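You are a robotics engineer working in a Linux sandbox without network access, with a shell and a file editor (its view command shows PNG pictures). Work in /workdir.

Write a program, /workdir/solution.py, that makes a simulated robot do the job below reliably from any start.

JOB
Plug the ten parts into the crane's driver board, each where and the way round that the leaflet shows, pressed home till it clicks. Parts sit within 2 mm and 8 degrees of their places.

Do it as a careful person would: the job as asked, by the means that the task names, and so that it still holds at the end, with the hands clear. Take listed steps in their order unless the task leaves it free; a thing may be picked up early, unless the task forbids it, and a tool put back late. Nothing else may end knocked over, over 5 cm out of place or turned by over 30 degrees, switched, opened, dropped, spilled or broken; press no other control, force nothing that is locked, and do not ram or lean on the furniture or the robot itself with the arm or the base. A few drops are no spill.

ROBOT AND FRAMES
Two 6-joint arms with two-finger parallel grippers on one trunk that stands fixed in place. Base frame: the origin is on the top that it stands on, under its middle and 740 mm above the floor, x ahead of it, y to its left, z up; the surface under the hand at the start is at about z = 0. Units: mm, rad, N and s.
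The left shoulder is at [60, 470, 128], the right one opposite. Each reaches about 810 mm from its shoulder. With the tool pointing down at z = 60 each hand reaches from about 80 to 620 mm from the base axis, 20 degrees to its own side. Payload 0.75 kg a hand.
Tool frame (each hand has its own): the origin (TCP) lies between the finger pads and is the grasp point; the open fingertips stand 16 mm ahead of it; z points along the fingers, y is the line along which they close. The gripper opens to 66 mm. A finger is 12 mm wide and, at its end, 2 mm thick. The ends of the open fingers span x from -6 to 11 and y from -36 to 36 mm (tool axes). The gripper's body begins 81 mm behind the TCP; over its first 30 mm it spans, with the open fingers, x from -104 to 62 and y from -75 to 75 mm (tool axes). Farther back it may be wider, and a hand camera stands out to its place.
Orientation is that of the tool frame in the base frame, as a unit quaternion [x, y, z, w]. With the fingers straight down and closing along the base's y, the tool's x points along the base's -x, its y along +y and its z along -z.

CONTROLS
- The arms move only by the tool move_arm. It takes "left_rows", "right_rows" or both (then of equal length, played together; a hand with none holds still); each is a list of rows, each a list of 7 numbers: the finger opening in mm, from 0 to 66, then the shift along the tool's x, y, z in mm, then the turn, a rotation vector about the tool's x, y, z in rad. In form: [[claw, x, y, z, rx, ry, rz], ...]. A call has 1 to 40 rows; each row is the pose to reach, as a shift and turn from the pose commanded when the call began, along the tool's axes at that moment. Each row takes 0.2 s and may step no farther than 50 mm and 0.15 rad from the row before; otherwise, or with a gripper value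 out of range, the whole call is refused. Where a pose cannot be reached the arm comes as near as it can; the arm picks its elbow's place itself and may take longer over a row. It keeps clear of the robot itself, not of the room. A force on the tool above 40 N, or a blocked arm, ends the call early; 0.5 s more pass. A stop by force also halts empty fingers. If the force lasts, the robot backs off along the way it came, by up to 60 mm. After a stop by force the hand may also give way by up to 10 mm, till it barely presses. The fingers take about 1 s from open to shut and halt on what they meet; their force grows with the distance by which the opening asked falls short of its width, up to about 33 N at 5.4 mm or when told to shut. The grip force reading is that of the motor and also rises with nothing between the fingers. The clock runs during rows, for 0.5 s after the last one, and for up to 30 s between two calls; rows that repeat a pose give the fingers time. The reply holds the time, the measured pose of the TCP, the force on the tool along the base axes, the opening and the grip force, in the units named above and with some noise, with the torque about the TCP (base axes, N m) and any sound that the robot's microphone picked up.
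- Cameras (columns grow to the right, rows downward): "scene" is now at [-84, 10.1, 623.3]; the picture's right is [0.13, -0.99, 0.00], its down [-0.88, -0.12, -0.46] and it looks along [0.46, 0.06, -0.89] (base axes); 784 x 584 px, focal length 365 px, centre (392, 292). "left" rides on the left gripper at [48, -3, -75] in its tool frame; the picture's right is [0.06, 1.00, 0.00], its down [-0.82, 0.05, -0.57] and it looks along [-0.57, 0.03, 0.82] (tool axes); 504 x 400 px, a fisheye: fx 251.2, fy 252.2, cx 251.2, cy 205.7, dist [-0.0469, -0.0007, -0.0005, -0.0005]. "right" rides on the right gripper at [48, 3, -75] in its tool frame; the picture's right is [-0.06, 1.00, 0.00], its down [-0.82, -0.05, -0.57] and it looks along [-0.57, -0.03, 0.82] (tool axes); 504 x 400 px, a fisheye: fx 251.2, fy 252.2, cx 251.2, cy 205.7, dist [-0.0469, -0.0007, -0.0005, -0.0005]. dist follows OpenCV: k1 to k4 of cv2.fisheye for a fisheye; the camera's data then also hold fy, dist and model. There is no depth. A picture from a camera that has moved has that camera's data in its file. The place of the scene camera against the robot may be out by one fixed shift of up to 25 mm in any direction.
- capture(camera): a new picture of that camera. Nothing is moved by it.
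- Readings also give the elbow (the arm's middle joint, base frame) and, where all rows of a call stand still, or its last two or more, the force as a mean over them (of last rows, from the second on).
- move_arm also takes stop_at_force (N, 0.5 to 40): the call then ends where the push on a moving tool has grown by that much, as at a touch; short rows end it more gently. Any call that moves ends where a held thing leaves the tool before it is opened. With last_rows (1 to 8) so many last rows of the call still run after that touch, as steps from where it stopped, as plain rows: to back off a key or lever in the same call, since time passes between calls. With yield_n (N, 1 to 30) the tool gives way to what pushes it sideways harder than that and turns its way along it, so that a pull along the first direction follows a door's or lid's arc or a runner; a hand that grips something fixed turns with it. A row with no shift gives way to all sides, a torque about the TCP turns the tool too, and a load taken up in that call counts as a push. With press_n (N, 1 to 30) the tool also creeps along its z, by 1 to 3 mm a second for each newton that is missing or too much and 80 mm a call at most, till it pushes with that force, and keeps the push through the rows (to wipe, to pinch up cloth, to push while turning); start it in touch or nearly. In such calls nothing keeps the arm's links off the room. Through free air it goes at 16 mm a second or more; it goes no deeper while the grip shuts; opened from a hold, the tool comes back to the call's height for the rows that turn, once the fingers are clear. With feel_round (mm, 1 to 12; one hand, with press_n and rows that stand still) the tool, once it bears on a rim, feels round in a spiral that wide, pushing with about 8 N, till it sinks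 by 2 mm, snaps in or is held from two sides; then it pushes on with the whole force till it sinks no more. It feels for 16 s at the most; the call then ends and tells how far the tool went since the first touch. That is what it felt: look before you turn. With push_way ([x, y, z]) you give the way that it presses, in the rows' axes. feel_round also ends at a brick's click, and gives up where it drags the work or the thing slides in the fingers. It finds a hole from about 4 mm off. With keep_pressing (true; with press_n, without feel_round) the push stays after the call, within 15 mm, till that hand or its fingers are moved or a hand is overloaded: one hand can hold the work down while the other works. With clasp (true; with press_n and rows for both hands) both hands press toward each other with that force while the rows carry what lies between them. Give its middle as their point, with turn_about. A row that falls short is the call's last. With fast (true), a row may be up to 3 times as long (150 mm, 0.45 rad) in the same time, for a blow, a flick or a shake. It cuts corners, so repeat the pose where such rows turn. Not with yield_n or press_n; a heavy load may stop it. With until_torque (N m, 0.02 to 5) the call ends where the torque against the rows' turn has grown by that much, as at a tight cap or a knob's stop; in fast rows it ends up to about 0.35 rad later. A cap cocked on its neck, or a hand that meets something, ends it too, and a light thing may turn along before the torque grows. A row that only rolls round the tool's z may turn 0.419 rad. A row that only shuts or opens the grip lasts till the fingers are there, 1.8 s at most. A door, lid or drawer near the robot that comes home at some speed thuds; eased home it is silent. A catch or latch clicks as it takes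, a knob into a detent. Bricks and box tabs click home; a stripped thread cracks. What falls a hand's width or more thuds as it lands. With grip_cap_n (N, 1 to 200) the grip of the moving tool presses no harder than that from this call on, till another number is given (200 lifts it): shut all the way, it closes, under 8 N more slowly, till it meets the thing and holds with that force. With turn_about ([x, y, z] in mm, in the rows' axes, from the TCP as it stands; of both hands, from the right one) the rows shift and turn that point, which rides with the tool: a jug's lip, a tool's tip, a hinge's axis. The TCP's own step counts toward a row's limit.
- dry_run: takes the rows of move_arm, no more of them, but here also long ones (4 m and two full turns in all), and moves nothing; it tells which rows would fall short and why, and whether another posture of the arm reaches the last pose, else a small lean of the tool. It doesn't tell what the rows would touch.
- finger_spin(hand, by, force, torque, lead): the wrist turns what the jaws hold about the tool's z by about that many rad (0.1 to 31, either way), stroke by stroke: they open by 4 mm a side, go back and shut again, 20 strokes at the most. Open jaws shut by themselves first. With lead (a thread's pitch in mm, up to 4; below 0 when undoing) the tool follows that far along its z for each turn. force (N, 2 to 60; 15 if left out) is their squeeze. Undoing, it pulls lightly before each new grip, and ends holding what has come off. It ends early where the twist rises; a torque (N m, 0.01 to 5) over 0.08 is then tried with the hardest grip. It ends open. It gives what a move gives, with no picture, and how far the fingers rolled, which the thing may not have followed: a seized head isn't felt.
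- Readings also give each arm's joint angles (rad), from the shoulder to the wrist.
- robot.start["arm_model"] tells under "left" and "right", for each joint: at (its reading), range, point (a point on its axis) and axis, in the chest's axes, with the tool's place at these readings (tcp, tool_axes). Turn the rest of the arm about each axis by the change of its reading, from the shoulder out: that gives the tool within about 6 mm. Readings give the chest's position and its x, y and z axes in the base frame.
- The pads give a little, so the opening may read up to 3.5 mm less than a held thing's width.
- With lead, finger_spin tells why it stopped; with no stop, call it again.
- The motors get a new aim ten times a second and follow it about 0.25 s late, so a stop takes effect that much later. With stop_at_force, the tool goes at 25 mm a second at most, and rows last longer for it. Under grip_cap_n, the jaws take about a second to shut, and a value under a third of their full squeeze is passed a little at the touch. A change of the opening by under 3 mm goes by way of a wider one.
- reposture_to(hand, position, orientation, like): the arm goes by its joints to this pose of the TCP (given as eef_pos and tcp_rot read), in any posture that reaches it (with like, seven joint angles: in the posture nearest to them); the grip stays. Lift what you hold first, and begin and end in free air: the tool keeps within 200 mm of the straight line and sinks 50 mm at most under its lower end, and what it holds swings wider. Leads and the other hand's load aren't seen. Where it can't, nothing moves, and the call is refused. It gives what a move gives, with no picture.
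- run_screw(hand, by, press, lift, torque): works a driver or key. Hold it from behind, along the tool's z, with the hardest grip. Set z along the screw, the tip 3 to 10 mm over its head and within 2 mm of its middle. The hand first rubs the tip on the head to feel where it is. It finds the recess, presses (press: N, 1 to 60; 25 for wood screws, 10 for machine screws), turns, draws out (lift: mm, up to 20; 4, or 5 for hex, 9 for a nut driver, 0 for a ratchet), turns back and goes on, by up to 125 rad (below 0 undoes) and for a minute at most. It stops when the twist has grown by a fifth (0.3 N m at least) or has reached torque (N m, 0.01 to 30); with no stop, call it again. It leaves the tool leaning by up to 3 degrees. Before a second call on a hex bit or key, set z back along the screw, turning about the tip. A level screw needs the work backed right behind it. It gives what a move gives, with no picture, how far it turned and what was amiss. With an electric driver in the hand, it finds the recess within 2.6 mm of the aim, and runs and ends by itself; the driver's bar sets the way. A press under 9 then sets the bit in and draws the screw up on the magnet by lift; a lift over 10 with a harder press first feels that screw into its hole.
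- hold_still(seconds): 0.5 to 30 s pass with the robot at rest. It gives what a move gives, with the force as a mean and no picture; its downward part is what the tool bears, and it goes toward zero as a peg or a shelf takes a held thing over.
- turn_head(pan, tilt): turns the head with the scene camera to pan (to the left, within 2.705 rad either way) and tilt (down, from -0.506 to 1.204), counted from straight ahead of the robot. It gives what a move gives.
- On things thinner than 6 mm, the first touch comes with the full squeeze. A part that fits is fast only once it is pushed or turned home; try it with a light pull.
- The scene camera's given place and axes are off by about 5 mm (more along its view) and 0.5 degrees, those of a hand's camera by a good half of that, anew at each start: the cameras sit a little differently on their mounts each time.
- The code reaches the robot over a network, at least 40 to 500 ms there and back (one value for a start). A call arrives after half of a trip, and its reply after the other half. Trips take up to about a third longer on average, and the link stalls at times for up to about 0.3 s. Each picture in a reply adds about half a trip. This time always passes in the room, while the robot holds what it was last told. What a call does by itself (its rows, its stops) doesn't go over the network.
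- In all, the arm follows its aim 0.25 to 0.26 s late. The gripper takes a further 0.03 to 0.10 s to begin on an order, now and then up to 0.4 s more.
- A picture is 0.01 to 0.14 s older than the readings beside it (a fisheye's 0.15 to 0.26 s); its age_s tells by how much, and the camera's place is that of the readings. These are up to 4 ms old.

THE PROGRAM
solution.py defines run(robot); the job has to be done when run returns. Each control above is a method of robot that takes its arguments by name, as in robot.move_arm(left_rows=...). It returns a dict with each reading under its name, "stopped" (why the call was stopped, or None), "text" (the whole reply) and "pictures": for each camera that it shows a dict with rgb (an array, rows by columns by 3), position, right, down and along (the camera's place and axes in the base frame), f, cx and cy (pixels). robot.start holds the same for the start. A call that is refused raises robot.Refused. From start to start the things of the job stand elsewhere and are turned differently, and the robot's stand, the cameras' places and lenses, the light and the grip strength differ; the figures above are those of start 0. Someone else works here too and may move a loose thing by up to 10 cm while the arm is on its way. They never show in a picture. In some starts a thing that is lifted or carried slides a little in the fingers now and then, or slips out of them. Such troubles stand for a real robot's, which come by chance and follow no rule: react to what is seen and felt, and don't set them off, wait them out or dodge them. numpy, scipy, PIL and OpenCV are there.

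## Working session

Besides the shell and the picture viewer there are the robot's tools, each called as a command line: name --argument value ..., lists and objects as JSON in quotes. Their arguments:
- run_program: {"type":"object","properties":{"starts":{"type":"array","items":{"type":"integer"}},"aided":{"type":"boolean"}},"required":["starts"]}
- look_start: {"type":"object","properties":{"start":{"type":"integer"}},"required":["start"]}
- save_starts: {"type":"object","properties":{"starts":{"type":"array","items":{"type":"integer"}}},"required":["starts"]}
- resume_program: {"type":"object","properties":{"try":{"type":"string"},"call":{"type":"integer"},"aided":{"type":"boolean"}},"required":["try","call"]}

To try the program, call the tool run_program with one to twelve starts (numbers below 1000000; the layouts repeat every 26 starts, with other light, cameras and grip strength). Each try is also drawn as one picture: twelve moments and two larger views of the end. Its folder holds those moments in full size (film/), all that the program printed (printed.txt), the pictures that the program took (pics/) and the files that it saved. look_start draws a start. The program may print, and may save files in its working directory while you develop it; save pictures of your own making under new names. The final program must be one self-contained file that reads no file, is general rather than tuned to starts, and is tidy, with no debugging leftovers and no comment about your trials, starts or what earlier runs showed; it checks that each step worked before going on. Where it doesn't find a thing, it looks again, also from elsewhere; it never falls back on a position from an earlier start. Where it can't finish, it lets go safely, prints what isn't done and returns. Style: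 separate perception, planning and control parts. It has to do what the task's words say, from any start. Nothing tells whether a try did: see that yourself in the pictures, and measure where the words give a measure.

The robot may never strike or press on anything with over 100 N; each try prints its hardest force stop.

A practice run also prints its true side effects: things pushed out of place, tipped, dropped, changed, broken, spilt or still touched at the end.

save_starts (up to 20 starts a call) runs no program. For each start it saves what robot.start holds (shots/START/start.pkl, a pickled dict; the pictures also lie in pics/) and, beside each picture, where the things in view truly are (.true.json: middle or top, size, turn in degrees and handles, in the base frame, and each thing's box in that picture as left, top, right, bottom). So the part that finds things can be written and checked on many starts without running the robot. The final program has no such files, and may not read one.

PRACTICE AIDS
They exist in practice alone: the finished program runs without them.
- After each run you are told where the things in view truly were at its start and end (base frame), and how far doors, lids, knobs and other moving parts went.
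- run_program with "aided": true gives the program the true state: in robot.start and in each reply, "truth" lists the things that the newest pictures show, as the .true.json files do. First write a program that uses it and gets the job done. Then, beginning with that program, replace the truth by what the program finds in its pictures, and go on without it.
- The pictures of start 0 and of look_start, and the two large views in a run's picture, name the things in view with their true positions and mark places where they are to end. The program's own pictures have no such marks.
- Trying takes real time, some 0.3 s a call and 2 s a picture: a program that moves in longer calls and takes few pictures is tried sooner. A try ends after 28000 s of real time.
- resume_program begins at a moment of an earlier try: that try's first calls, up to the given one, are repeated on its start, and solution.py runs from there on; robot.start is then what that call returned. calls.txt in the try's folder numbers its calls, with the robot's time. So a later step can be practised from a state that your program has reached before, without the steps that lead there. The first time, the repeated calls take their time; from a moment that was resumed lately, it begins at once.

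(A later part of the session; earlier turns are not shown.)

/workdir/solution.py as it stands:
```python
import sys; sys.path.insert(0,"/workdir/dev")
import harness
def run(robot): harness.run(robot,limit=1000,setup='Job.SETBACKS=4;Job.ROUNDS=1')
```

```bash
cd /workdir && cat src/24_parts.py src/25_bench.py
```

```text
# ---- A part from close by --------------------------------------------------------------

FAINT, CLEAR = 0.21, 0.29  # levels of evidence()
MISTAKEN_FOR = {SHORT_PLUG: (LONG_PLUG,), LONG_PLUG: (SHORT_PLUG,), AMPLIFIER: (DISPLAY, PROCESSOR),
                FUSE: (DISPLAY,), KNOB: (AMPLIFIER,)}
TINT_BINS = 48
TINT_GRID = np.stack(np.meshgrid(*[np.linspace(-1, 1, 2 * TINT_BINS + 1)] * 2), -1)


def tint_density(tints, own):
    """How likely tints are on a surface of its own tint, which gloss may pale."""
    strength = norm(np.array(own))
    if strength < 0.1:
        return np.exp(-0.5 * (norm(tints - own) / 0.07) ** 2) * 12
    along = tints @ unit(np.array(own))
    across = tints @ unit(np.array([-own[1], own[0]]))
    paling = np.interp(along / strength, (0.1, 0.3, 0.6, 0.8, 1.25, 1.5), (0, 0.15, 0.5, 1, 1, 0))
    return np.exp(-0.5 * (across / 0.08) ** 2) * paling * 8


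def edge_profiles(image, pixels, normals, reach):
    """Offsets along the normals, in half pixels, and the image's values there."""
    offsets = np.arange(-2 * reach - 4, 2 * reach + 5) / 2
    lines = pixels[:, None] + offsets[:, None] * normals[:, None]
    aside = normals[:, None, ::-1] * [0.7, -0.7]
    return offsets, (sample(image, lines + aside) + sample(image, lines - aside)) / 2


def strongest_steps(offsets, steps, merit):
    """For each profile the offset, size and merit of the best local maximum of its steps."""
    peaks = (steps[:, 1:-1] >= steps[:, :-2]) & (steps[:, 1:-1] > steps[:, 2:])
    merit = merit[:, 1:-1] * peaks
    rows, best = np.arange(len(steps)), merit.argmax(1)
    fine = peak_offset(*(steps[rows, best + k] for k in range(3)))
    return offsets[best + 1] + fine / 2, steps[rows, best + 1], merit[rows, best]


class PartView:
    """The piece of a picture round one part, and how each pixel suits the part's looks.

    Poses are given in any frame in which `camera` is the camera's pose.
    """

    FINE = 3  # drawing cells per pixel

    def __init__(self, picture, camera, kind, near, slack=10):
        self.picture, self.kind, self.to_camera = picture, kind, invert(camera)
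        middle = apply(self.to_camera, near)
        self.scale = picture.focal[0] / norm(middle)
        half = self.scale * (kind.shape.radius + slack) + 6
        size = np.array(picture.rgb.shape[1::-1])
        self.origin = np.clip(picture.pixels(middle) - half, 0, size - 16).astype(int)
        end = np.clip(picture.pixels(middle) + half, self.origin + 16, size).astype(int)
        window = np.s_[self.origin[1]:end[1], self.origin[0]:end[0]]
        self.rgb = picture.rgb[window].astype(np.float32)
        self.open = picture.hidden[window] == 0
        self.suits = self._suits() * self.open
        self.grain = self._grain() * self.open if kind is KNOB else None
        self.body = (self.suits[BODY] + self.open) / 2
        self.layers = np.dstack([cv2.GaussianBlur(self.rgb, (0, 0), 0.5), self.body]).astype(np.float32)

    def _suits(self):
        soft = cv2.GaussianBlur(self.rgb, (0, 0), 0.7)
        tints, light = tint(soft), soft.max(2)
        rim = np.ones(light.shape, bool)
        inset = min(light.shape) // 7
        rim[inset:-inset, inset:-inset] = False
        twin = rim & (tint_density(tints, self.kind.tint) > 3.5)
        if self.kind is not KNOB and twin.sum() < 0.2 * rim.sum():
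            rim &= ~grown(twin, 3)
        cells = np.rint((tints + 1) * TINT_BINS).astype(int)
        around = np.zeros(TINT_GRID.shape[:2], np.float32)
        np.add.at(around, (cells[rim][:, 1], cells[rim][:, 0]), TINT_BINS ** 2 / rim.sum())
        around = 0.9 * cv2.GaussianBlur(around, (0, 0), 1.2) + 0.1 * cv2.GaussianBlur(around, (0, 0), 3)
        around = around[cells[..., 1], cells[..., 0]] + 0.15
        body, tab, grey = (1 - around / (around + tint_density(tints, own))
                           for own in (self.kind.tint, FUSE.tint, KNOB.tint))
        level = np.percentile(light[rim], 70)
        ripple = np.abs(light - cv2.medianBlur(light.astype(np.uint8), 7)) / (light + 30)
        busy = ramp(cv2.GaussianBlur(ripple, (0, 0), 1.5), 0.012, 0.05)
        if self.kind is KNOB:  # its bare metal mirrors the grey room above and, dimly, the floor
            dim = ramp(light / (cv2.morphologyEx(light, cv2.MORPH_CLOSE, disc(26 * self.scale)) + 1), 0.88, 0.7)
            grey = np.maximum(grey, dim * ramp(norm(tints - KNOB.tint), 0.14, 0.07))
            body, metal = np.maximum(grey, 0.55 * dim), 1.1 * np.maximum(grey, dim) - 0.45
            dark = ramp(light / (cv2.morphologyEx(light, cv2.MORPH_CLOSE, disc(9 * self.scale)) + 1), 0.9, 0.6)
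            dark = 2.5 * dark - 0.8
        else:
            metal = 0.7 * np.maximum(grey, busy * (1 - body)) - 0.25
            dark = np.maximum(ramp(light / level, 0.55, 0.25), 0.7 * grey) * (1 - body)
        return np.array([0 * body, 2 * body - 1, metal, 1.1 * dark - 0.5, metal,
                         1.3 * busy - 0.5, 2 * tab - 1], np.float32)

    def _grain(self):
        """How clearly fine stripes run at each pixel, as a complex number of twice their normal's angle."""
        light = cv2.GaussianBlur(self.rgb.mean(2), (0, 0), 0.6)
        down, right = np.gradient((light - cv2.medianBlur(np.rint(light).astype(np.uint8), 7)) / (light + 30))
        doubled = (right + 1j * down) ** 2
        doubled /= np.abs(doubled) + 0.013 ** 2
        return cv2.GaussianBlur(doubled.real, (0, 0), 1) + 1j * cv2.GaussianBlur(doubled.imag, (0, 0), 1)

    def _suits_at(self, part):
        """How each pixel suits each look, with any ribs running as they do in that pose."""
        if self.grain is None:
            return self.suits
        foot, head = self.picture.pixels(apply(self.to_camera @ part, [0 * Z, 10 * Z]))
        suits = self.suits.copy()
        suits[RIBS] -= 3 * np.real(self.grain * np.exp(-2j * heading(head - foot)))
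        return suits

    def draw(self, part):
        """The look of each pixel if the part has that pose."""
        in_camera = self.to_camera @ part
        pieces = self.kind.shape.far_to_near(invert(in_camera)[:3, 3])
        corners = self.picture.pixels(apply(in_camera, np.concatenate([p.corners for p in pieces])))
        corners = np.rint(((corners - self.origin) * self.FINE + self.FINE // 2) * 8).astype(np.int32)
        looks = np.zeros(np.multiply(self.open.shape, self.FINE), np.uint8)
        for piece in pieces:
            own, corners = corners[:len(piece.corners)], corners[len(piece.corners):]
            cv2.fillConvexPoly(looks, cv2.convexHull(own), piece.look, shift=3)
        return looks[self.FINE // 2::self.FINE, self.FINE // 2::self.FINE]

    def cover(self, part):
        """How well the looks of that pose suit the picture, in square mm."""
        return np.take_along_axis(self._suits_at(part), self.draw(part)[None], 0).sum() / self.scale ** 2

    def area(self, part):
        return (1 + np.sum((self.draw(part) != AIR) & self.open)) / self.scale ** 2

    def moved(self, part, pixels=(0, 0), rise=0.0):
        """The part so much higher, where it shows so many pixels aside."""
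        camera, middle = invert(self.to_camera), self.kind.middle(part)
        ray = camera[:3, :3] @ self.picture.rays(self.picture.pixels(apply(self.to_camera, middle)) + pixels)
        return shifted(part, camera[:3, 3] + ray * (middle[2] + rise - camera[2, 3]) / ray[2] - middle)

    def slide(self, part):
        """The part moved sideways, at its height, to where it suits best; and its cover there."""
        looks, suits = self.draw(part), self._suits_at(part)
        x, y, width, height = cv2.boundingRect(np.ascontiguousarray(looks))
        if width == 0:
            return part, -np.inf
        looks = looks[y:y + height, x:x + width]
        cover = sum(cv2.matchTemplate(suits[look], (looks == look).astype(np.float32), cv2.TM_CCORR)
                    for look in np.unique(looks) if look != AIR)
        _, best, _, at = cv2.minMaxLoc(cover)
        return self.moved(part, np.subtract(at, (x, y))), best / self.scale ** 2

    def edges(self, part, reach):
        """Seeks the part's edges in the picture.

        Returns how far each was found from its place (pixels), how that changes with a nudge of
        the part, a weight, and the clarity of the edge.
        """
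        shape, in_camera = self.kind.shape, self.to_camera @ part
        index, front = shape.visible_edges(invert(in_camera)[:3, 3])
        pixels, motion = self.picture.motion(in_camera, shape.points[index])
        along = np.einsum("nij,nj->ni", motion[..., :3], shape.along[index])
        normals = unit(along[:, ::-1] * [1, -1])
        rates = np.einsum("ni,nij->nj", normals, motion)
        widths = np.where(front, np.abs(np.einsum("nj,nfj->nf", rates[:, :3], shape.extents[index])), 99).min(1)
        local = pixels - self.origin
        sides = sample(np.ascontiguousarray(self.draw(part)), local[:, None] + [[-1.3], [1.3]] * normals[:, None],
                       cv2.INTER_NEAREST)
        crease = front.all(1)
        weight = np.where(crease, 0.7 * (widths > 3), np.where((widths > 0.7) & (widths < 3.5), 0.5, 1))
        weight *= np.where(np.isin(sides, (BODY, RIBS)).any(1), 1, 0.6 * ~crease) * (sides != PINS).all(1).clip(0.4)
        weight *= np.minimum(norm(along) / self.scale + 0.2, 1) * self.picture.shows(pixels)

        offsets, values = edge_profiles(self.layers, local, normals, reach)
        colour, body = values[..., :3], values[..., 3]
        steps = norm(colour[:, 4:-2] - colour[:, 2:-4])
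        relative = steps / (colour[:, 3:-3].max(2) + 40)
        wanted = (sides == BODY) + 0.5 * (sides == RIBS)
        fitting = (1 - np.abs(body[:, :-6] - wanted[:, :1])) * (1 - np.abs(body[:, 6:] - wanted[:, 1:]))
        nearness = np.exp(-0.5 * (offsets[3:-3] / reach) ** 2)
        clarity = relative / (relative + 0.06) * (0.25 + 0.75 * np.sqrt(fitting.clip(0)))
        miss, _, merit = strongest_steps(offsets[3:-3], steps, clarity * nearness)
        return miss, rates, weight, merit

    def edge_match(self, part):
        """How well each bit of the part's edges shows where that pose has it, and its weight."""
        miss, _, weight, clarity = self.edges(part, 1.5)
        return clarity * np.exp(-(miss / 0.9) ** 2), weight + 1e-9

    def score(self, part):
        """How well the pose explains the picture, by area and by edges, in square mm."""
        match, weight = self.edge_match(part)
        return self.cover(part) + 3 * weight @ (match - 0.2)

    def own_colour(self):
        """The square mm that have the colour of the part's body."""
        return np.sum(self.suits[BODY] > 0.5) / self.scale ** 2


def fit_part(views, part, pull, reaches=(5, 3, 2, 1.5)):
    """Refines a part's pose on its edges. `pull(pose)` gives residuals of what else is known."""
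    for reach in reaches:
        miss, rates, weight, clarity = map(np.concatenate, zip(*(v.edges(part, reach) for v in views)))
        known = pull(part)
        known_rates = np.array([pull(part @ nudge(1e-4 * axis)) - known for axis in np.eye(6)]).T * 1e4
        damping = np.diag([0.3] * 3 + [6.0] * 3)
        step = np.zeros(6)
        for spread in (reach, reach / 2, reach / 3, reach / 4):
            trust = weight * clarity / np.hypot(1, (miss - rates @ step) / spread)
            step = np.linalg.lstsq(np.r_[rates * trust[:, None], known_rates, damping],
                                   np.r_[miss * trust, -known, np.zeros(6)], rcond=None)[0]
        part = part @ nudge(step)
    return part


def resting(kind, guess, up, level):
    """The pull toward lying as high as the guess, and with that axis as there to within that angle."""
    return lambda part: np.r_[(part - guess)[:3, :3] @ up / level,
                              kind.middle(part - guess)[2] / (1.5 + 20 * level)]


def staying(kind, part, shifts, turns, axes=EYE):
    """The pull toward a pose, to within those shifts along and turns about the axes."""
    return lambda moved: np.r_[kind.middle(moved - part) @ axes / shifts,
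                               rotvec(moved[:3, :3] @ part[:3, :3].T) @ axes / turns]


def mean_score(views, part):
    return np.mean([view.score(part) for view in views])


def certainty(views, part):
    """The score as a share of the part's area in the pictures."""
    return mean_score(views, part) / np.mean([view.area(part) for view in views])


def evidence(views, part):
    """How clearly the part shows in that pose, going mainly by its edges."""
    edges = np.mean([match @ weight / weight.sum() for match, weight in (view.edge_match(part) for view in views)])
    return edges + 0.1 * certainty(views, part)


def locate_part(views, near, floors):
    """The poses that a part resting or leaning on one of those floors may have, with their scores, best first."""
    def likeliest(ups, count):
        rough = [(*views[0].slide(kind.lying(up, yaw, np.r_[near[:2], floors[0]])), up) for up in ups
                 for yaw in np.arange(0, 360 / (kind.turns if abs(up[2]) == 1 else 1), 15) * DEG]
        rough = [(views[0].moved(part, rise=floor - floors[0]), up) for floor in floors
                 for part, _, up in sorted(rough, key=lambda guess: -guess[1])[:50]]
        chosen = []
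        for part, up in sorted(rough, key=lambda guess: -sum(view.cover(guess[0]) for view in views)):
            if len(chosen) < count * len(floors) and all(
                    kind.apart(part, other) > 25 * DEG or abs(kind.bottom(part) - kind.bottom(other)) > 4
                    for other, _ in chosen):
                chosen.append((part, up))
        return chosen

    def leaning(start, guess, up):
        part = fit_part(views, start, resting(kind, guess, up, 13 * DEG), (5, 4, 3, 2, 1.5))
        return 0.94 * mean_score(views, part), part

    kind, found = views[0].kind, []
    for guess, up in likeliest(kind.ups, 5):
        level = fit_part(views, guess, resting(kind, guess, up, 0.7 * DEG), (5, 3, 2))
        found += [(mean_score(views, level), level), leaning(level, guess, up)]
    found += [leaning(guess, guess, up) for guess, up in likeliest(kind.slants(), 3)]
    return sorted(found, key=lambda reading: -reading[0])


def identify_part(pictures, kind, near, floors):
    """A loose part's pose and views, and by what share that beats the best other reading.

    The other readings are the same part lying otherwise, and other kinds of part in its place.
    """
    def views_as(sort):
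        return [PartView(picture, picture.pose, sort, near, 12) for picture in pictures]

    views = views_as(kind)
    (best, part), *others = locate_part(views, near, floors)
    rivals = [score for score, other in others if kind.apart(part, other) > 35 * DEG]
    for sort in MISTAKEN_FOR.get(kind, ()):
        rival_views = views_as(sort)
        if min(view.own_colour() for view in rival_views) > 40:
            rivals += [score for score, other in locate_part(rival_views, near, floors)
                       if box_distance(apply(invert(other), kind.middle(part)), sort.shape.low, sort.shape.high) < 3]
    return part, views, (best - max(rivals, default=0)) / max(best, 1)


def relocate_part(picture, kind, part):
    """The pose of a part that should still lie as it did; None if it does not."""
    view = PartView(picture, picture.pose, kind, kind.middle(part), 8)
    pull = staying(kind, part, (3, 3, 0.4), np.array([0.5, 0.5, 3]) * DEG)
    found = max((fit_part([view], start, pull) for start in (part, view.slide(part)[0])), key=view.score)
    trace("hover", kind.middle(found - part), turn_angle(part, found) / DEG, evidence([view], found), part=found, kind=kind)  # dev
    return found if evidence([view], found) > FAINT else None


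def neighbours_of(views, part):
    """Boxes round the other small things near a part: what stands out in all its pictures."""
    kind, odd, own = views[0].kind, 1, True
    middle = kind.middle(part)
    for picture in (view.picture for view in views):
        table = TableView(picture, middle[:2] - 80, middle[:2] + 79, kind.bottom(part) + 5)
        outline = picture.on_level(picture.pixels(apply(invert(picture.pose) @ part, kind.shape.corners)),
                                   table.places[0, 0, 2])
        cells = np.rint((outline - table.places[0, 0])[:, 1::-1] / table.CELL).astype(np.int32)
        behind = grown(cv2.fillConvexPoly(np.zeros(table.odd.shape, np.uint8), cv2.convexHull(cells), 1), 5)
        odd, own = np.minimum(odd, np.where(behind | ~table.seen, 1, table.odd)), own & (behind | ~table.seen)
    return table.small_things(odd * ~own)


def squared(kind, part):
    """The pose in the hand that a part takes as the fingers shut on it."""
    closing = max(np.r_[part[:3, :2].T, -part[:3, :2].T], key=lambda axis: axis[1])
    waist = apply(part, Z * kind.waist)
    return shifted(turned(part, swing(closing, Y), waist), -waist * Y)


def locate_held(picture, mount, kind, expected, carried):
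    """The pose in the hand of a gripped part; None if it clearly sits another way round.

    A part that has been carried may have sunk in the fingers.
    """
    def reading(start, shifts, turn, handicap=0.0):
        pull = staying(kind, start, shifts, np.array([0.7, turn, 1]) * DEG, swing(Z, down))
        part = fit_part([view], start, pull)
        return certainty([view], part) - handicap, part

    view = PartView(picture, mount, kind, kind.middle(expected), 9)
    down = unit(-(mount @ invert(picture.pose))[:3, 2] * (1, 0, 1))
    readings = [reading(expected, (0.5, 0.5, 0.3), 1) if carried else reading(expected, (1.5, 1, 0.6), 2)]
    readings += [reading(shifted(expected, down * drop), (0.15, 0.5, 3), 1, 0.025) for drop in (2, 5, 8) if carried]
    sure, held = max(readings, key=lambda option: option[0])
    others = [view.slide(turned(held, rot(Y * turn * DEG), kind.middle(held))) for turn in range(45, 316, 15)]
    otherwise, other = max((reading(shifted(part, kind.middle(held - part) * Y), (3, 1, 2), 6)
                            for part, _ in sorted(others, key=lambda guess: -guess[1])[:4]),
                           key=lambda option: option[0])
    trace("  readings", readings[0][0], sure, otherwise, evidence([view], held), evidence([view], other))  # dev
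    if otherwise > max(sure + 0.28, 0.5) and evidence([view], other) > CLEAR:
        return None
    return held if evidence([view], held) > FAINT else expected


def judge_seat(picture, kind, seat):
    """Whether a part looks as if it sits home in its seat, and whether it looks turned about."""
    def reading(way_round):
        pull = staying(kind, way_round, (0.5, 0.5, 3), np.array([3, 3, 2]) * DEG)
        return max((fit_part([view], shifted(way_round, Z * lift), pull) for lift in (0, 3, 6)), key=view.score)

    view = PartView(picture, picture.pose, kind, kind.middle(seat), 8)
    part = reading(seat)
    sure = certainty([view], part)
    turned_about = kind.turns == 1 and certainty([view], reading(seat @ HALF_TURN)) > max(sure + 0.1, 0.3)
    trace("seat", (part - seat)[:3, 3], turn_angle(part, seat) / DEG, sure, certainty([view], reading(seat @ HALF_TURN)), part=part, kind=kind)  # dev
    return sure > 0.15 and abs((part - seat)[2, 3]) < 2.5 and turn_angle(part, seat) < 7 * DEG, turned_about


# ---- What is known of the bench --------------------------------------------------------

class Bench:
    """The places of the board and of everything round it, kept up to date from pictures."""

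    def __init__(self):
        self.board, self.mat, self.seated = None, None, []
        self.leaflet, self.heap, self.loose = [], [], []
        self.view, self.odd, self.open = None, None, None
        self.bare = None  # a picture with nothing loose on the board
        self.landmarks = []

    def add_landmark(self, seen, true):
        """Notes where a point of the last survey truly lies, to correct the scene camera."""
        picture = self.view.picture
        ray = unit(seen - picture.pose[:3, 3])
        across = EYE - np.outer(ray, ray)
        self.landmarks.append((across, across @ (true - picture.read_pose[:3, 3])))

    def _camera_shift(self):
        rows, values = zip((0.2 * EYE, 0 * Z), *self.landmarks)
        return np.linalg.lstsq(np.concatenate(rows), np.concatenate(values), rcond=None)[0]

    def survey(self, picture):
        """Takes in a picture from the scene camera, with both arms at rest."""
        picture.pose = shifted(picture.read_pose, self._camera_shift())
        self.view = view = TableView(picture)
        if self.board is None:
            return
        mat = view.mat()
        self.mat = self.mat if mat is None else mat
        behind, leaflet = view.leaflet(view.pink if self.mat is None else view.covered_by(self.mat_block(), 4))
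        cloth, self.heap = view.heap()
        self.leaflet = leaflet or self.leaflet
        self.open = self.within_reach(view) & ~behind & ~grown(cloth, 5)
        self.bare = self.bare or picture
        on_board = view.behind([(self.board, *PLATE)], 10) & ~view.behind(self.in_base(self.seated_blocks()), 5)
        self.odd = np.maximum(view.odd * self.open, view.changed_since(self.bare) * on_board)
        self.loose = view.small_things(view.odd * self.open)

    def sightings(self, kind):
        """Where the last survey suggests such a part, the likeliest place first."""
        eye, places = self.view.picture.pose[:3, 3], []
        for place, _ in self.view.sightings(kind, self.odd):
            higher = place + (eye - place) * BOARD_TOP / (eye - place)[2]
            places.append(higher if self.is_on_board(higher) else place)
        return places

    def within_reach(self, view):
        """The cells of a view, off the board, where a loose part may be sought."""
        x, y, _ = np.moveaxis(view.places, 2, 0)
        off_robot = (np.hypot(x, y) > 62) & (np.hypot(x - 60, np.abs(y) - 470) > 150)
        return ((x > 20) & (x < 690) & (np.abs(y) < 450) & off_robot
                & ~view.covered_by((self.board, *PLATE), 4) & ~view.behind(self.leaflet, 2))

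    def is_on_board(self, place, half=PLATE[1][:2]):
        return np.all(np.abs(apply(invert(self.board), place)[:2]) < half)

    def mat_block(self):
        return self.mat, np.r_[-MAT_HALF, -MAT_TOP], np.r_[MAT_HALF, 0]

    def off_mat(self, places):
        """How far places are outside the mat."""
        if self.mat is None:
            return np.zeros(np.shape(places)[:-1])
        return box_distance(apply(invert(self.mat), places)[..., :2], -MAT_HALF, MAT_HALF)

    def floors(self, place):
        """The heights that the floor has under and round a place, from the lowest."""
        heights = set()
        for point in place + rots(Z, np.arange(8) * 45 * DEG) @ (18 * X):
            if self.is_on_board(point, BOARD_HALF):
                heights |= {BOARD_TOP, BOARD_TOP + 7}
            elif self.is_on_board(point):
                heights |= {BOARD_TOP + PLATE[1][2]}
            else:
                heights |= {0, MAT_TOP} if self.mat is None else {MAT_TOP * (self.off_mat(point) < 0)}
        return sorted(heights)

    def in_base(self, blocks_on_board):
        return [(self.board @ frame, low, high) for frame, low, high in blocks_on_board]

    def seated_blocks(self):
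        return [socket.kind.block(socket.seat()) for socket in self.seated]

    def board_blocks(self):
        """What stands on the board, in the board's frame."""
        return [socket.block() for socket in SOCKETS] + self.seated_blocks()

    def fixed_blocks(self):
        slabs = [(np.eye(4), *PLATE), (np.eye(4), np.r_[-BOARD_HALF, PLATE[1][2]], np.r_[BOARD_HALF, 0])]
        return self.in_base(slabs + self.board_blocks()) + self.leaflet + ROBOT_BLOCKS

    def loose_blocks(self):
        return self.loose + self.heap + ([] if self.mat is None else [self.mat_block()])

    def revise(self, place, neighbours):
        """Replaces the small things round a place by those seen from close by."""
        self.loose = [block for block in self.loose if norm((block[0][:3, 3] - place)[:2]) > 60] + neighbours

    def free_spots(self, count=14):
        """Level, plain and roomy points of the floor between the arms, each with its room."""
        view = self.view
        plain = cv2.medianBlur(((view.wood | view.pink | view.pale) & self.open).astype(np.uint8), 5) > 0
        plain |= np.abs(self.off_mat(view.places)) < 8
        plain &= self.open & ~opened(self.odd > 0.6, 3)
        room = cv2.distanceTransform(plain.astype(np.uint8), cv2.DIST_L2, 3) * view.CELL
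        off = self.off_mat(view.places)
        if self.mat is not None:
            room = np.minimum(room, np.abs(off) + 12)
        x, y, _ = np.moveaxis(view.places, 2, 0)
        merit = np.where(room > 32, np.minimum(room, 60) - np.hypot(x - 270, 1.5 * (y - 20)) / 10, -np.inf)
        merit -= np.maximum(190 - np.hypot(x, y), 0) / 3
        spots = []
        while len(spots) < count and merit.max() > -np.inf:
            at = np.unravel_index(merit.argmax(), merit.shape)
            on_mat = off[at] < 0 if self.mat is not None else not view.wood[at]
            spots.append((np.array([x[at], y[at], MAT_TOP * on_mat]), room[at]))
            merit[np.hypot(x - x[at], y - y[at]) < 55] = -np.inf
        return spots
```

```bash
cd /workdir && cat src/30_room.py src/31_route.py src/13_hand_model.py src/12_arm_model.py
```

```text
# ======================================================================================
# Planning
# ======================================================================================

class Room:
    """The table and the boxes (pose, low corner, high corner) that a hand has to keep off."""

    def __init__(self, blocks):
        frames, lows, highs = map(np.array, zip(*blocks))
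        self.axes, self.halves = frames[:, :3, :3], (highs - lows) / 2
        self.middles = frames[:, :3, 3] + np.einsum("nij,nj->ni", self.axes, (lows + highs) / 2)

    def _distances(self, points, which):
        local = (points[None] - self.middles[which, None]) @ self.axes[which]
        return box_distance(local, -self.halves[which, None], self.halves[which, None])

    def gaps(self, points, horizon=45.0):
        """How far each point is from anything, up to the horizon."""
        middle = points.mean(0)
        near = self._distances(middle[None], np.s_[:])[:, 0] < norm(points - middle).max() + horizon
        near &= self.middles[:, 2] + np.sum(np.abs(self.axes[:, 2]) * self.halves, 1) > points[:, 2].min() - horizon
        return np.minimum(self._distances(points, near).min(0, initial=horizon), points[:, 2])

    def clearance(self, tool, hand):
        """By how much the hand has more room than it needs. `hand` comes from hand_points()."""
        points, needs = apply(tool, hand[0]), hand[1]
        return min(np.min(self.gaps(points[some]) - needs[some]) for some in (needs < 3, needs >= 3))

    def arm_clearance(self, model, q, hand):
        """The same for hand and forearm in a posture. `model` is the arm's calibration."""
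        elbow, wrist, _ = model.kinematics.links(q)
        return min(self.clearance(model.tool(q), hand), self.gaps(np.linspace(elbow, wrist, 7), 70).min() - 45)


def facing(yaw, pitch=0.0, roll=0.0):
    """The hand's orientation: down, leant forward by pitch and sideways by roll, turned by yaw."""
    return rot(Z * yaw) @ rot(-Y * pitch) @ rot(X * roll) @ TOOL_DOWN


# ---- Paths -----------------------------------------------------------------------------

def raised(model, q, hand, height):
    """The posture with the shoulder drawn back till all of the hand is that high."""
    for _ in range(3):
        rise = height - apply(model.tool(q), hand[0])[:, 2].min()
        q = q - np.eye(6)[1] * max(rise, 0) / model.lever(q)
    return q


def plan_paths(room, model, hand, start, goal, hub):
    """Ways to the goal, as lists of postures: straight, over the top, by the hub. The clear ones come first."""
    def shortfall(path):
        postures = np.concatenate([np.linspace(a, b, 2 + int(np.max(np.abs(b - a) * (16, 16, 14, 6, 6, 4))))
                                   for a, b in zip([start] + path, path)])
        places = np.array([model.tool(q)[:3, 3] for q in postures])
        room_left = np.array([room.arm_clearance(model, q, hand) for q in postures])
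        wanted = np.minimum(*(room_left[end] - 2 + 0.25 * norm((places - places[end])[:, :2]) for end in (0, -1)))
        return np.max(np.minimum(wanted, 16) - room_left)

    low, high = ([raised(model, q, hand, height) for q in (start, goal)] for height in (75, 125))
    tight = []
    for between in ([], low, high, [low[0], hub, low[1]],
                    [high[0], np.r_[hub[:3], start[3:]], hub, np.r_[hub[:3], goal[3:]], high[1]]):
        lacking = shortfall(between + [goal])
        if lacking <= 0:
            yield between + [goal]
        else:
            tight.append((lacking, between + [goal]))
    yield from (path for _, path in sorted(tight, key=lambda option: option[0]))


# ---- Places to look from ---------------------------------------------------------------

def viewing(turn, mount, target, distance, ahead=-0.1):
    """The tool's pose from which its camera sees the target, well clear of the fingers."""
    return pose(turn, target - turn @ (mount[:3, 3] + distance * unit(np.array([ahead, 0, 1]))))


def plan_calibration(room, model, start, count):
    """Postures to see the board from, varied enough to tell the arm's errors apart."""
    random, postures, board = np.random.default_rng(0), [], model.board[:3, 3]
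    for _ in range(6000):
        yaw, pitch, roll, distance, ahead = random.uniform((-np.pi, -0.6, -0.7, 170, -0.45), (np.pi, 1, 0.7, 310, -0.15))
        tool = viewing(facing(yaw, pitch, roll), model.mount, board, distance, ahead)
        q = model.joints(tool)
        if (model.kinematics.leeway(q) > 0 and 0.6 < unit((tool @ model.mount)[:3, 3] - board)[2] < 0.95
                and apply(tool, OPEN_HAND[0])[:, 2].min() > 75 and room.arm_clearance(model, q, OPEN_HAND) > 22):
            postures.append(q)
        if len(postures) == 100:
            break
    left, tour = [postures[index] for index in model.most_telling(postures, count)], [start]
    while left:
        tour.append(left.pop(np.argmin([np.abs(q - tour[-1]).max() for q in left])))
    return tour[1:]


def plan_views(room, model, target, distance, eyes):
    """Postures to see the target from at a slant, well apart from earlier eyes; the best first."""
    outward, options = heading(target - model.kinematics.shoulder), []
    for aside, pitch, farther in itertools.product(np.arange(-3, 3.1, 0.3), (25, 12, 38, 50, -15), (1, 1.3)):
        tool = viewing(facing(outward + aside, pitch * DEG), model.mount, target, distance * farther)
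        ray = unit((tool @ model.mount)[:3, 3] - target)
        apart = min([np.arccos(min(ray @ unit(eye - target), 1)) for eye in eyes], default=1)
        cost = 0.4 * abs(abs(aside) - 0.6) + abs(pitch - 25) / 40 + 2 * farther + 6 * max(0.55 - apart, 0)
        options.append((cost, tool))
    for _, tool in sorted(options, key=lambda option: option[0]):
        q = model.joints(tool)
        if model.kinematics.leeway(q) > 0.02 and room.arm_clearance(model, q, OPEN_HAND) > 12:
            yield q


# ---- Grasps, and the way of a part to its socket ---------------------------------------

@dataclass
class Grasp:
    tool: np.ndarray  # in the part's frame
    width: float
    cost: float

    @property
    def opening(self):
        return self.width + 14


def grasps_of(kind):
    """Grips across either level axis of the part, from all round that axis."""
    grasps, pitches = [], np.add.outer((-90, 0, 90, 180), (-40, -27, -14, 0, 14, 27, 40)).ravel() * DEG
    for across, sign, pitch in itertools.product((0, 1), (1, -1), pitches):
        closing, side = sign * EYE[across], EYE[1 - across]
        along = -Z * np.cos(pitch) + side * np.sin(pitch)
        beyond = 3 * abs(np.sin(pitch)) + FINGER_HALF * abs(np.cos(pitch)) - kind.girth[1 - across] / 2
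        back = max(beyond + (0.4 if kind is FUSE else 2), 0) * np.sign(np.sin(pitch).round(6))
        tip = Z * kind.waist + 3 * along - back * side
        tool = pose(np.c_[np.cross(closing, along), closing, along], tip) @ pose(shift=-FINGER_TIP)
        grasps.append(Grasp(tool, kind.girth[across], 0.15 * (kind.girth[across] > 1.5 * kind.girth[1 - across])))
    return grasps


def lean_cost(tools):
    """What speaks against gripping or letting go with the hand leant like this."""
    lean, roll = np.arccos(np.clip(-tools[..., 2, 2], -1, 1)), np.abs(tools[..., 2, 1])
    return np.where((lean < 52 * DEG) & (roll < 0.6), 0.5 * (lean / (45 * DEG)) ** 2 + 3 * roll ** 2, np.inf)


@dataclass
class Move:
    """One carry: by which arm, how gripped, and to where."""
    side: str
    grasp: Grasp
    goal: np.ndarray
    final: bool


class RoutePlanner:
    """Finds the cheapest chain of carries from where a part lies to its socket.

    Between two carries the part rests on a free spot, where the other arm may take it over or
    it is gripped anew from another side. Clearances are checked only along promising chains.
    """

    LONGEST = 4

    def __init__(self, socket, board, models, fixed, loose, spots):
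        self.kind, self.models, self.fixed, self.loose = socket.kind, models, fixed, loose
        self.holds = [(side, grasp) for side in models for grasp in grasps_of(self.kind)]
        self.seats = self.kind.alike(board @ socket.seat())
        self.ups = (Y, -Y) if self.kind is FUSE else (Z, X, -X, Y, -Y)
        self.rests = [(self.kind.lying(up, yaw, place), max(60 - room, 0) / 60 + 0.01 * rank + self._tippiness(up))
                      for rank, (place, room) in enumerate(spots)
                      for yaw in np.arange(0, 360, 30) * DEG for up in self.ups]

    def _tippiness(self, up):
        if up[2] or self.kind is FUSE:
            return 0
        return 0.3 * (np.abs(up[:2]) @ self.kind.girth) / min(self.kind.girth)

    def _reach_costs(self, places):
        tools = places[:, None] @ np.array([grasp.tool for _, grasp in self.holds])
        costs = lean_cost(tools)
        costs[-len(self.seats):] *= 1 if self.kind is FUSE else 7
        for side, model in self.models.items():
            some = np.isfinite(costs) & np.array([side == other for other, _ in self.holds])
            q = model.joints(tools[some])
            leeway = model.kinematics.leeway(q)
            costs[some] += np.where(leeway > 0.04, np.maximum(0.25 - leeway, 0) + 0.03 * np.abs(q[:, 5]), np.inf)
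        costs[-len(self.seats):, [side != "left" for side, _ in self.holds]] = np.inf
        return costs

    @staticmethod
    def _tightness(off_fixed, off_loose):
        if off_fixed < -4:
            return np.inf
        return max(2 - off_fixed, 0) ** 2 / 20 + min(max(3 - off_loose, 0) / 8, 1.5)

    def _floor_cost(self, up, grasp):
        """The least that the clearance costs for a part lying that way up, wherever it lies."""
        tool = self.kind.lying(up, 0, 0 * Z) @ grasp.tool
        if np.isinf(lean_cost(tool)):
            return np.inf
        points, needs = hand_points(grasp.opening)
        room_left = np.min(apply(tool, points)[:, 2] - needs)
        return self._tightness(room_left, room_left)

    def _clearance_cost(self, part, hold, seated):
        side, grasp = self.holds[hold]
        tool, hand = part @ grasp.tool, hand_points(grasp.width + RELEASE if seated else grasp.opening)
        room_left = self.fixed[side].arm_clearance(self.models[side], self.models[side].joints(tool), hand)
        return self._tightness(room_left, self.loose.clearance(tool, hand))

    def _cheapest(self, costs):
        """The cost of the cheapest chain, and the chain as pairs of place and hold for each grip and each release."""
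        carrying = np.array([1 + grasp.cost for _, grasp in self.holds])
        staying_there = np.r_[np.inf, [cost for _, cost in self.rests], np.zeros(len(self.seats))]
        totals, steps, best = np.r_[0, np.full(len(costs) - 1, np.inf)], [], (np.inf, 0, 0)
        for count in range(1, self.LONGEST + 1):
            gripped = totals[:, None] + costs
            released = gripped.min(0) + carrying + costs
            steps.append((gripped.argmin(0), released.argmin(1)))
            totals = released.min(1) + staying_there
            seat = len(costs) - len(self.seats) + totals[-len(self.seats):].argmin()
            best = min(best, (totals[seat], count, seat))
            totals[-len(self.seats):] = np.inf
        cost, count, place = best
        chain = []
        for source, hold in reversed(steps[:count]):
            chain = [(source[hold[place]], hold[place]), (place, hold[place])] + chain
            place = chain[0][0]
        return cost, chain

    def first_moves(self, part, sides, failed):
        """The first carries of the best chains, by arms of those sides. `failed` lists tool poses to shun.

        Where no square grip will do, the fingers come a little askew and turn the part as they shut.
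        """
        for skew in (0, 8, -8, 16, -16):
            askew = turned(part, rot(Z * skew * DEG), self.kind.middle(part))
            for side, grasp, goal, final in self._first_carries(askew, sides, failed):
                yield Move(side, Grasp(invert(part) @ askew @ grasp.tool, grasp.width, grasp.cost), goal, final)

    def _first_carries(self, part, sides, failed):
        places = np.array([part] + [rest for rest, _ in self.rests] + self.seats)
        costs, checked = self._reach_costs(places), set()
        costs[0, [side not in sides for side, _ in self.holds]] = np.inf
        for (index, (_, grasp)), tool in itertools.product(enumerate(self.holds), failed):
            miss = difference(tool, part @ grasp.tool)
            costs[0, index] += 1.2 * (norm(miss[:3]) < 20 and norm(miss[3:]) < 25 * DEG)
        tightness = np.zeros(costs.shape)
        for first, up in enumerate(self.ups, 1):
            tightness[first:-len(self.seats):len(self.ups)] = [self._floor_cost(up, grasp) for _, grasp in self.holds]
        for slack in np.linspace(0, 4, 300):
            cost, chain = self._cheapest(costs + tightness)
            if np.isinf(cost):
                return
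            hoped = sum(tightness[step] for step in chain)
            first_grips = [(0, hold) for hold in np.flatnonzero(np.isfinite(costs[0]))]
            for place, hold in set(chain + first_grips) - checked:
                tightness[place, hold] = self._clearance_cost(places[place], hold, place > len(self.rests))
                checked.add((place, hold))
            if sum(tightness[step] for step in chain) <= hoped + slack:
                place, hold = chain[1]
                yield *self.holds[hold], places[place], place > len(self.rests)
                costs[0, hold] = np.inf


# ---- Feeling for a socket --------------------------------------------------------------

class MouthSearch:
    """Where the part has to come down to enter its socket, given where it did not."""

    STEP, PLAY = 0.15, 0.6

    def __init__(self, unsure):
        """`unsure` is the level direction in which the part's place in the hand is least known."""
        line = np.arange(-30, 31) * self.STEP
        self.offsets = np.stack(np.meshgrid(line, line), -1)
        along, across = self.offsets @ unsure, self.offsets @ (unsure[::-1] * [1, -1])
        self.belief = sum(share * np.exp(-0.5 * ((along / 1.4) ** 2 + across ** 2) / spread ** 2) / spread ** 2
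                          for share, spread in ((0.8, 0.5), (0.2, 1.2)))

    def missed(self, offset):
        self.belief *= 1 - 0.85 * np.exp(-(norm(self.offsets - offset) / self.PLAY) ** 3)

    def best(self):
        chance = cv2.GaussianBlur(self.belief, (0, 0), 0.4 / self.STEP)
        return self.offsets[np.unravel_index(chance.argmax(), chance.shape)]


# ---- The hand (in the tool's frame) ----------------------------------------------------

FINGER_TIP = np.array([3.0, 0.0, 15.8])  # midway between the ends of the fingers
FINGER_CUTS = np.array([  # z; least and most x; inner and outer y, beyond half the opening
    (-81, -36, 30, 7.5, 30), (-55, -30, 29, 7, 29.5), (-42, -24.3, 21, 5.8, 27),
    (-30, -19.7, 18.3, 4.6, 22), (15.8, -2.2, 8.2, 0, 1.5)])
HAND_BLOCKS = (((36, -12, -95), (62, 12, -68)), ((-40, -75, -115), (40, 75, -81)),
               ((-104, -35, -130), (-40, 35, -83)), ((-50, -45, -235), (50, 45, -115)))
FINGER_HALF = 5.2  # half the width of a finger's end
WIDE_OPEN, RELEASE = 66.0, 7.0  # the full opening, and how far the fingers open on the board


def finger_sections(opening, levels):
    """The corners of both fingers' sections at those z (2 x levels x 4 x 3)."""
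    back, front, inner, outer = (np.interp(levels, FINGER_CUTS[:, 0], cut) for cut in FINGER_CUTS.T[1:])
    one = np.array([(x, y + opening / 2, levels) for x in (back, front) for y in (inner, outer)])
    return one.transpose(2, 0, 1) * np.reshape([(1, 1, 1), (1, -1, 1)], (2, 1, 1, 3))


def box_surface(low, high, spacing):
    grid = np.array(list(itertools.product(*(
        np.linspace(a, b, int(np.ceil((b - a) / spacing)) + 1) for a, b in zip(low, high)))))
    return grid[box_distance(grid, np.array(low), np.array(high)) > -1e-6]


HAND_BODY = np.concatenate([box_surface(low, high, 22) for low, high in HAND_BLOCKS])


def hand_points(opening, load=None):
    """Points on the surface of the hand and its load, and the room that each should be left."""
    corners = finger_sections(opening, FINGER_TIP[2] - np.r_[0:24:4, 24:96:9])
    fingers = np.concatenate([corners, (corners[:, :, :2] + corners[:, :, 2:]) / 2], 2).reshape(-1, 3)
    points = np.concatenate([fingers, HAND_BODY] + ([] if load is None else [load]))
    return points, np.interp(norm(points - FINGER_TIP), (20, 110, 200), (0.5, 7, 15))


OPEN_HAND = hand_points(WIDE_OPEN)


# ---- The arm -------------------------------------------------------------------------

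TOOL_DOWN = np.diag([-1.0, 1.0, -1.0])


class Kinematics:
    """A six-joint arm with a ball wrist. Its roll joints count anticlockwise on both arms."""

    def __init__(self, start, side):
        model = {key: np.array(value) for key, value in start["arm_model"][side].items()}
        used = [0, 1, 3, 4, 5, 6]
        shoulder, elbow, wrist = model["point"][[1, 3, 5]]
        self.shoulder = shoulder + start["chest position"]
        self.upper, self.fore = norm(elbow - shoulder), norm(wrist - elbow)
        self.hand = norm(model["tcp"] - wrist)
        self.crank = np.arcsin((elbow - shoulder) @ np.cross(model["axis"][1], Z) / self.upper)
        self.crank -= model["at"][1]
        self.low, self.high = model["range"][used].T + np.array([[0.08], [-0.08]])
        self.low[2], self.low[4] = self.crank + 0.42, 0.3  # keep off the two singular postures

    def links(self, q):
        """Elbow, wrist and tool pose at the joint angles q."""
        turn = rot(Z * q[0])
        lean = q[1] + self.crank
        elbow = self.shoulder + turn @ [self.upper * np.sin(lean), 0, self.upper * np.cos(lean)]
        turn = turn @ rot(Y * (q[1] + q[2]))
        wrist = elbow + turn[:, 2] * self.fore
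        turn = turn @ rot(Z * q[3]) @ rot(Y * q[4]) @ rot(Z * q[5])
        return elbow, wrist, pose(turn, wrist + turn[:, 2] * self.hand)

    def forward(self, q):
        return self.links(q)[2]

    def inverse(self, tools):
        """Joint angles with the elbow up, for one pose or many; straight where a pose is too far."""
        wrist = tools[..., :3, 3] - self.hand * tools[..., :3, 2] - self.shoulder
        cosine = (norm(wrist) ** 2 - self.upper ** 2 - self.fore ** 2) / (2 * self.upper * self.fore)
        bend = np.arccos(np.clip(cosine, -1, 1))
        lean = np.arctan2(norm(wrist[..., :2]), wrist[..., 2])
        lean -= np.arctan2(self.fore * np.sin(bend), self.upper + self.fore * np.cos(bend))
        rest = rots(-Y, lean + bend) @ rots(-Z, heading(wrist)) @ tools[..., :3, :3]
        return np.stack([heading(wrist), lean - self.crank, bend + self.crank, heading(rest[..., 2]),
                         np.arccos(np.clip(rest[..., 2, 2], -1, 1)), heading(rest[..., 2, :] * [-1, 1, 1])], -1)

    def leeway(self, q):
        """How far the joint that is nearest to a limit is from it."""
        return np.minimum(q - self.low, self.high - q).min(-1)
```

```bash
cd /workdir && ./mk final && wc solution.py && grep -n "trace\|# dev\|checkpoint\|skip(" solution.py; python3 -c "import solution; print('ok')"; awk 'length>120' solution.py | wc -l; cat dev/build.py dev/harness.py
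```

```text
  2419  13972 120978 solution.py
ok
3
import glob,sys,re
def source(): return ''.join(open(f).read() for f in sorted(glob.glob('/workdir/src/*.py')))
def final(): return ''.join(l for l in source().splitlines(True) if not l.rstrip().endswith('# dev'))
open('/workdir/dev/sol.py','w').write(source()+'\n\ndef trace(*a,**k): pass\n')
if 'final' in sys.argv: open('/workdir/solution.py','w').write(final())
"""dev wrapper: logging, trace.txt, checkpoints and resume"""
import sys; sys.path.insert(0,'/workdir/dev')
import base,pickle,os,time,glob,copy,traceback,numpy as np,sol
def fmt(x):
    if isinstance(x,np.ndarray): return '['+' '.join(fmt(float(v)) for v in x.ravel())+']'
    if isinstance(x,(float,np.floating)): return ('%.2f' if abs(x)<3 else '%.1f' if abs(x)<50 else '%.0f')%x
    return str(x)
class Limit(BaseException): pass
def run(robot,only=None,resume=None,hook=None,limit=700,setup=None):
    robot=base.Log(robot); out=open('trace.txt','w'); ev=open('events.pkl','wb'); state=None; job=None; last={}
    if resume:
        S=[(pickle.load(open(f,'rb')),f) for f in glob.glob(f'/workdir/runs/{resume}*/state_*.pkl')]
        state,f=min(S,key=lambda s:abs(s[0]['t']-robot.start['time_s'])+np.abs(np.subtract(s[0]['pos'],robot.start['left_eef_pos'])).sum())
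        robot.n=state['n']+1; robot.start=pickle.load(open(os.path.dirname(f)+'/start.pkl','rb')); print('resumed',f,file=out)
    pickle.dump(robot.start,open('start.pkl','wb'))
    put=robot._put; n0=robot.n
    def _put(n,k,r):
        for p in r.get('pictures',{}).values(): p['n']=robot.n
        if 'left_eef_pos' in r: last.update(r)
        if r.get('truth') and r.get('pictures'): last['tr']=r['truth']
        if n=='move_arm':
            x=' '.join(l for l in r['text'].split('\n') if not l.startswith(('left_','right_','left joints','right joints','time','chest','head','stops so far','heard: snap','heard: pop')))
            if x.strip(): print('   !!',robot.n,x,file=out)
        put(n,k,r)
        if robot.n>n0+limit: raise Limit
    robot._put=_put
    init=sol.Picture.__init__
    def pinit(s,d,gains=1.0): init(s,d,gains); s.n=d.get('n')
    sol.Picture.__init__=pinit
    look=sol.Arm.look
    def plook(a):
        p=look(a); pickle.dump(dict(tag='look',n=p.n,side=a.side,pose=p.pose,mount=a.model.mount,w=a.width,gains=a.gains),ev); last['look']=p.n; return p
    sol.Arm.look=plook
    def trace(tag,*a,**k):
        print(robot.n-1,'%.0fs'%last.get('time_s',0),tag,*map(fmt,a),file=out,flush=True)
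        if 'views' in k: k['kind']=k['views'][0].kind; k['views']=[v.picture.n for v in k['views']]
        if 'kind' in k: k['kind']=k['kind'].name
        pickle.dump(dict(tag=tag,n=robot.n-1,a=a,look=last.get('look'),**k),ev); ev.flush()
    def checkpoint(job,socket):
        b=job.bench; arms={}
        for s,a in job.arms.items():
            m=copy.copy(a.model); m.views=[]; arms[s]=dict(aim=a.aim,bias=a.bias,clicks=a.clicks,q=a.q,opening=a.opening,width=a.width,model=m)
        pickle.dump(dict(n=robot.n-1,t=last.get('time_s',0),pos=last.get('left_eef_pos',[0,0,0]),arms=arms,bench={k:v for k,v in vars(b).items() if k not in('view','odd','open','seated')},seated=[s.label for s in b.seated]),open(f'state_{robot.n-1}.pkl','wb'))
        trace('=====',socket.label,'cpu',round(time.process_time()))
    def pr(*a): print(*a); trace('PRINT',*a)
    sol.print=pr
    sol.trace,sol.checkpoint,sol.skip=trace,checkpoint,lambda s:only is not None and s.label not in only
    if setup: exec(setup,vars(sol))
    job=sol.Job(robot)
    if state:
        for s,a in job.arms.items(): vars(a).update(state['arms'][s])
        vars(job.bench).update(state['bench']); job.bench.seated=[s for s in sol.SOCKETS if s.label in state['seated']]; job.station.get_ready=lambda:None
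    try: hook(job) if hook else job.run()
    except Limit: print('call limit')
    except Exception: t=traceback.format_exc(); print(t[-700:]); print(t,file=out)
    trace('end','cpu',round(time.process_time())); print('seated',len(job.bench.seated),'cpu',round(time.process_time()))
```

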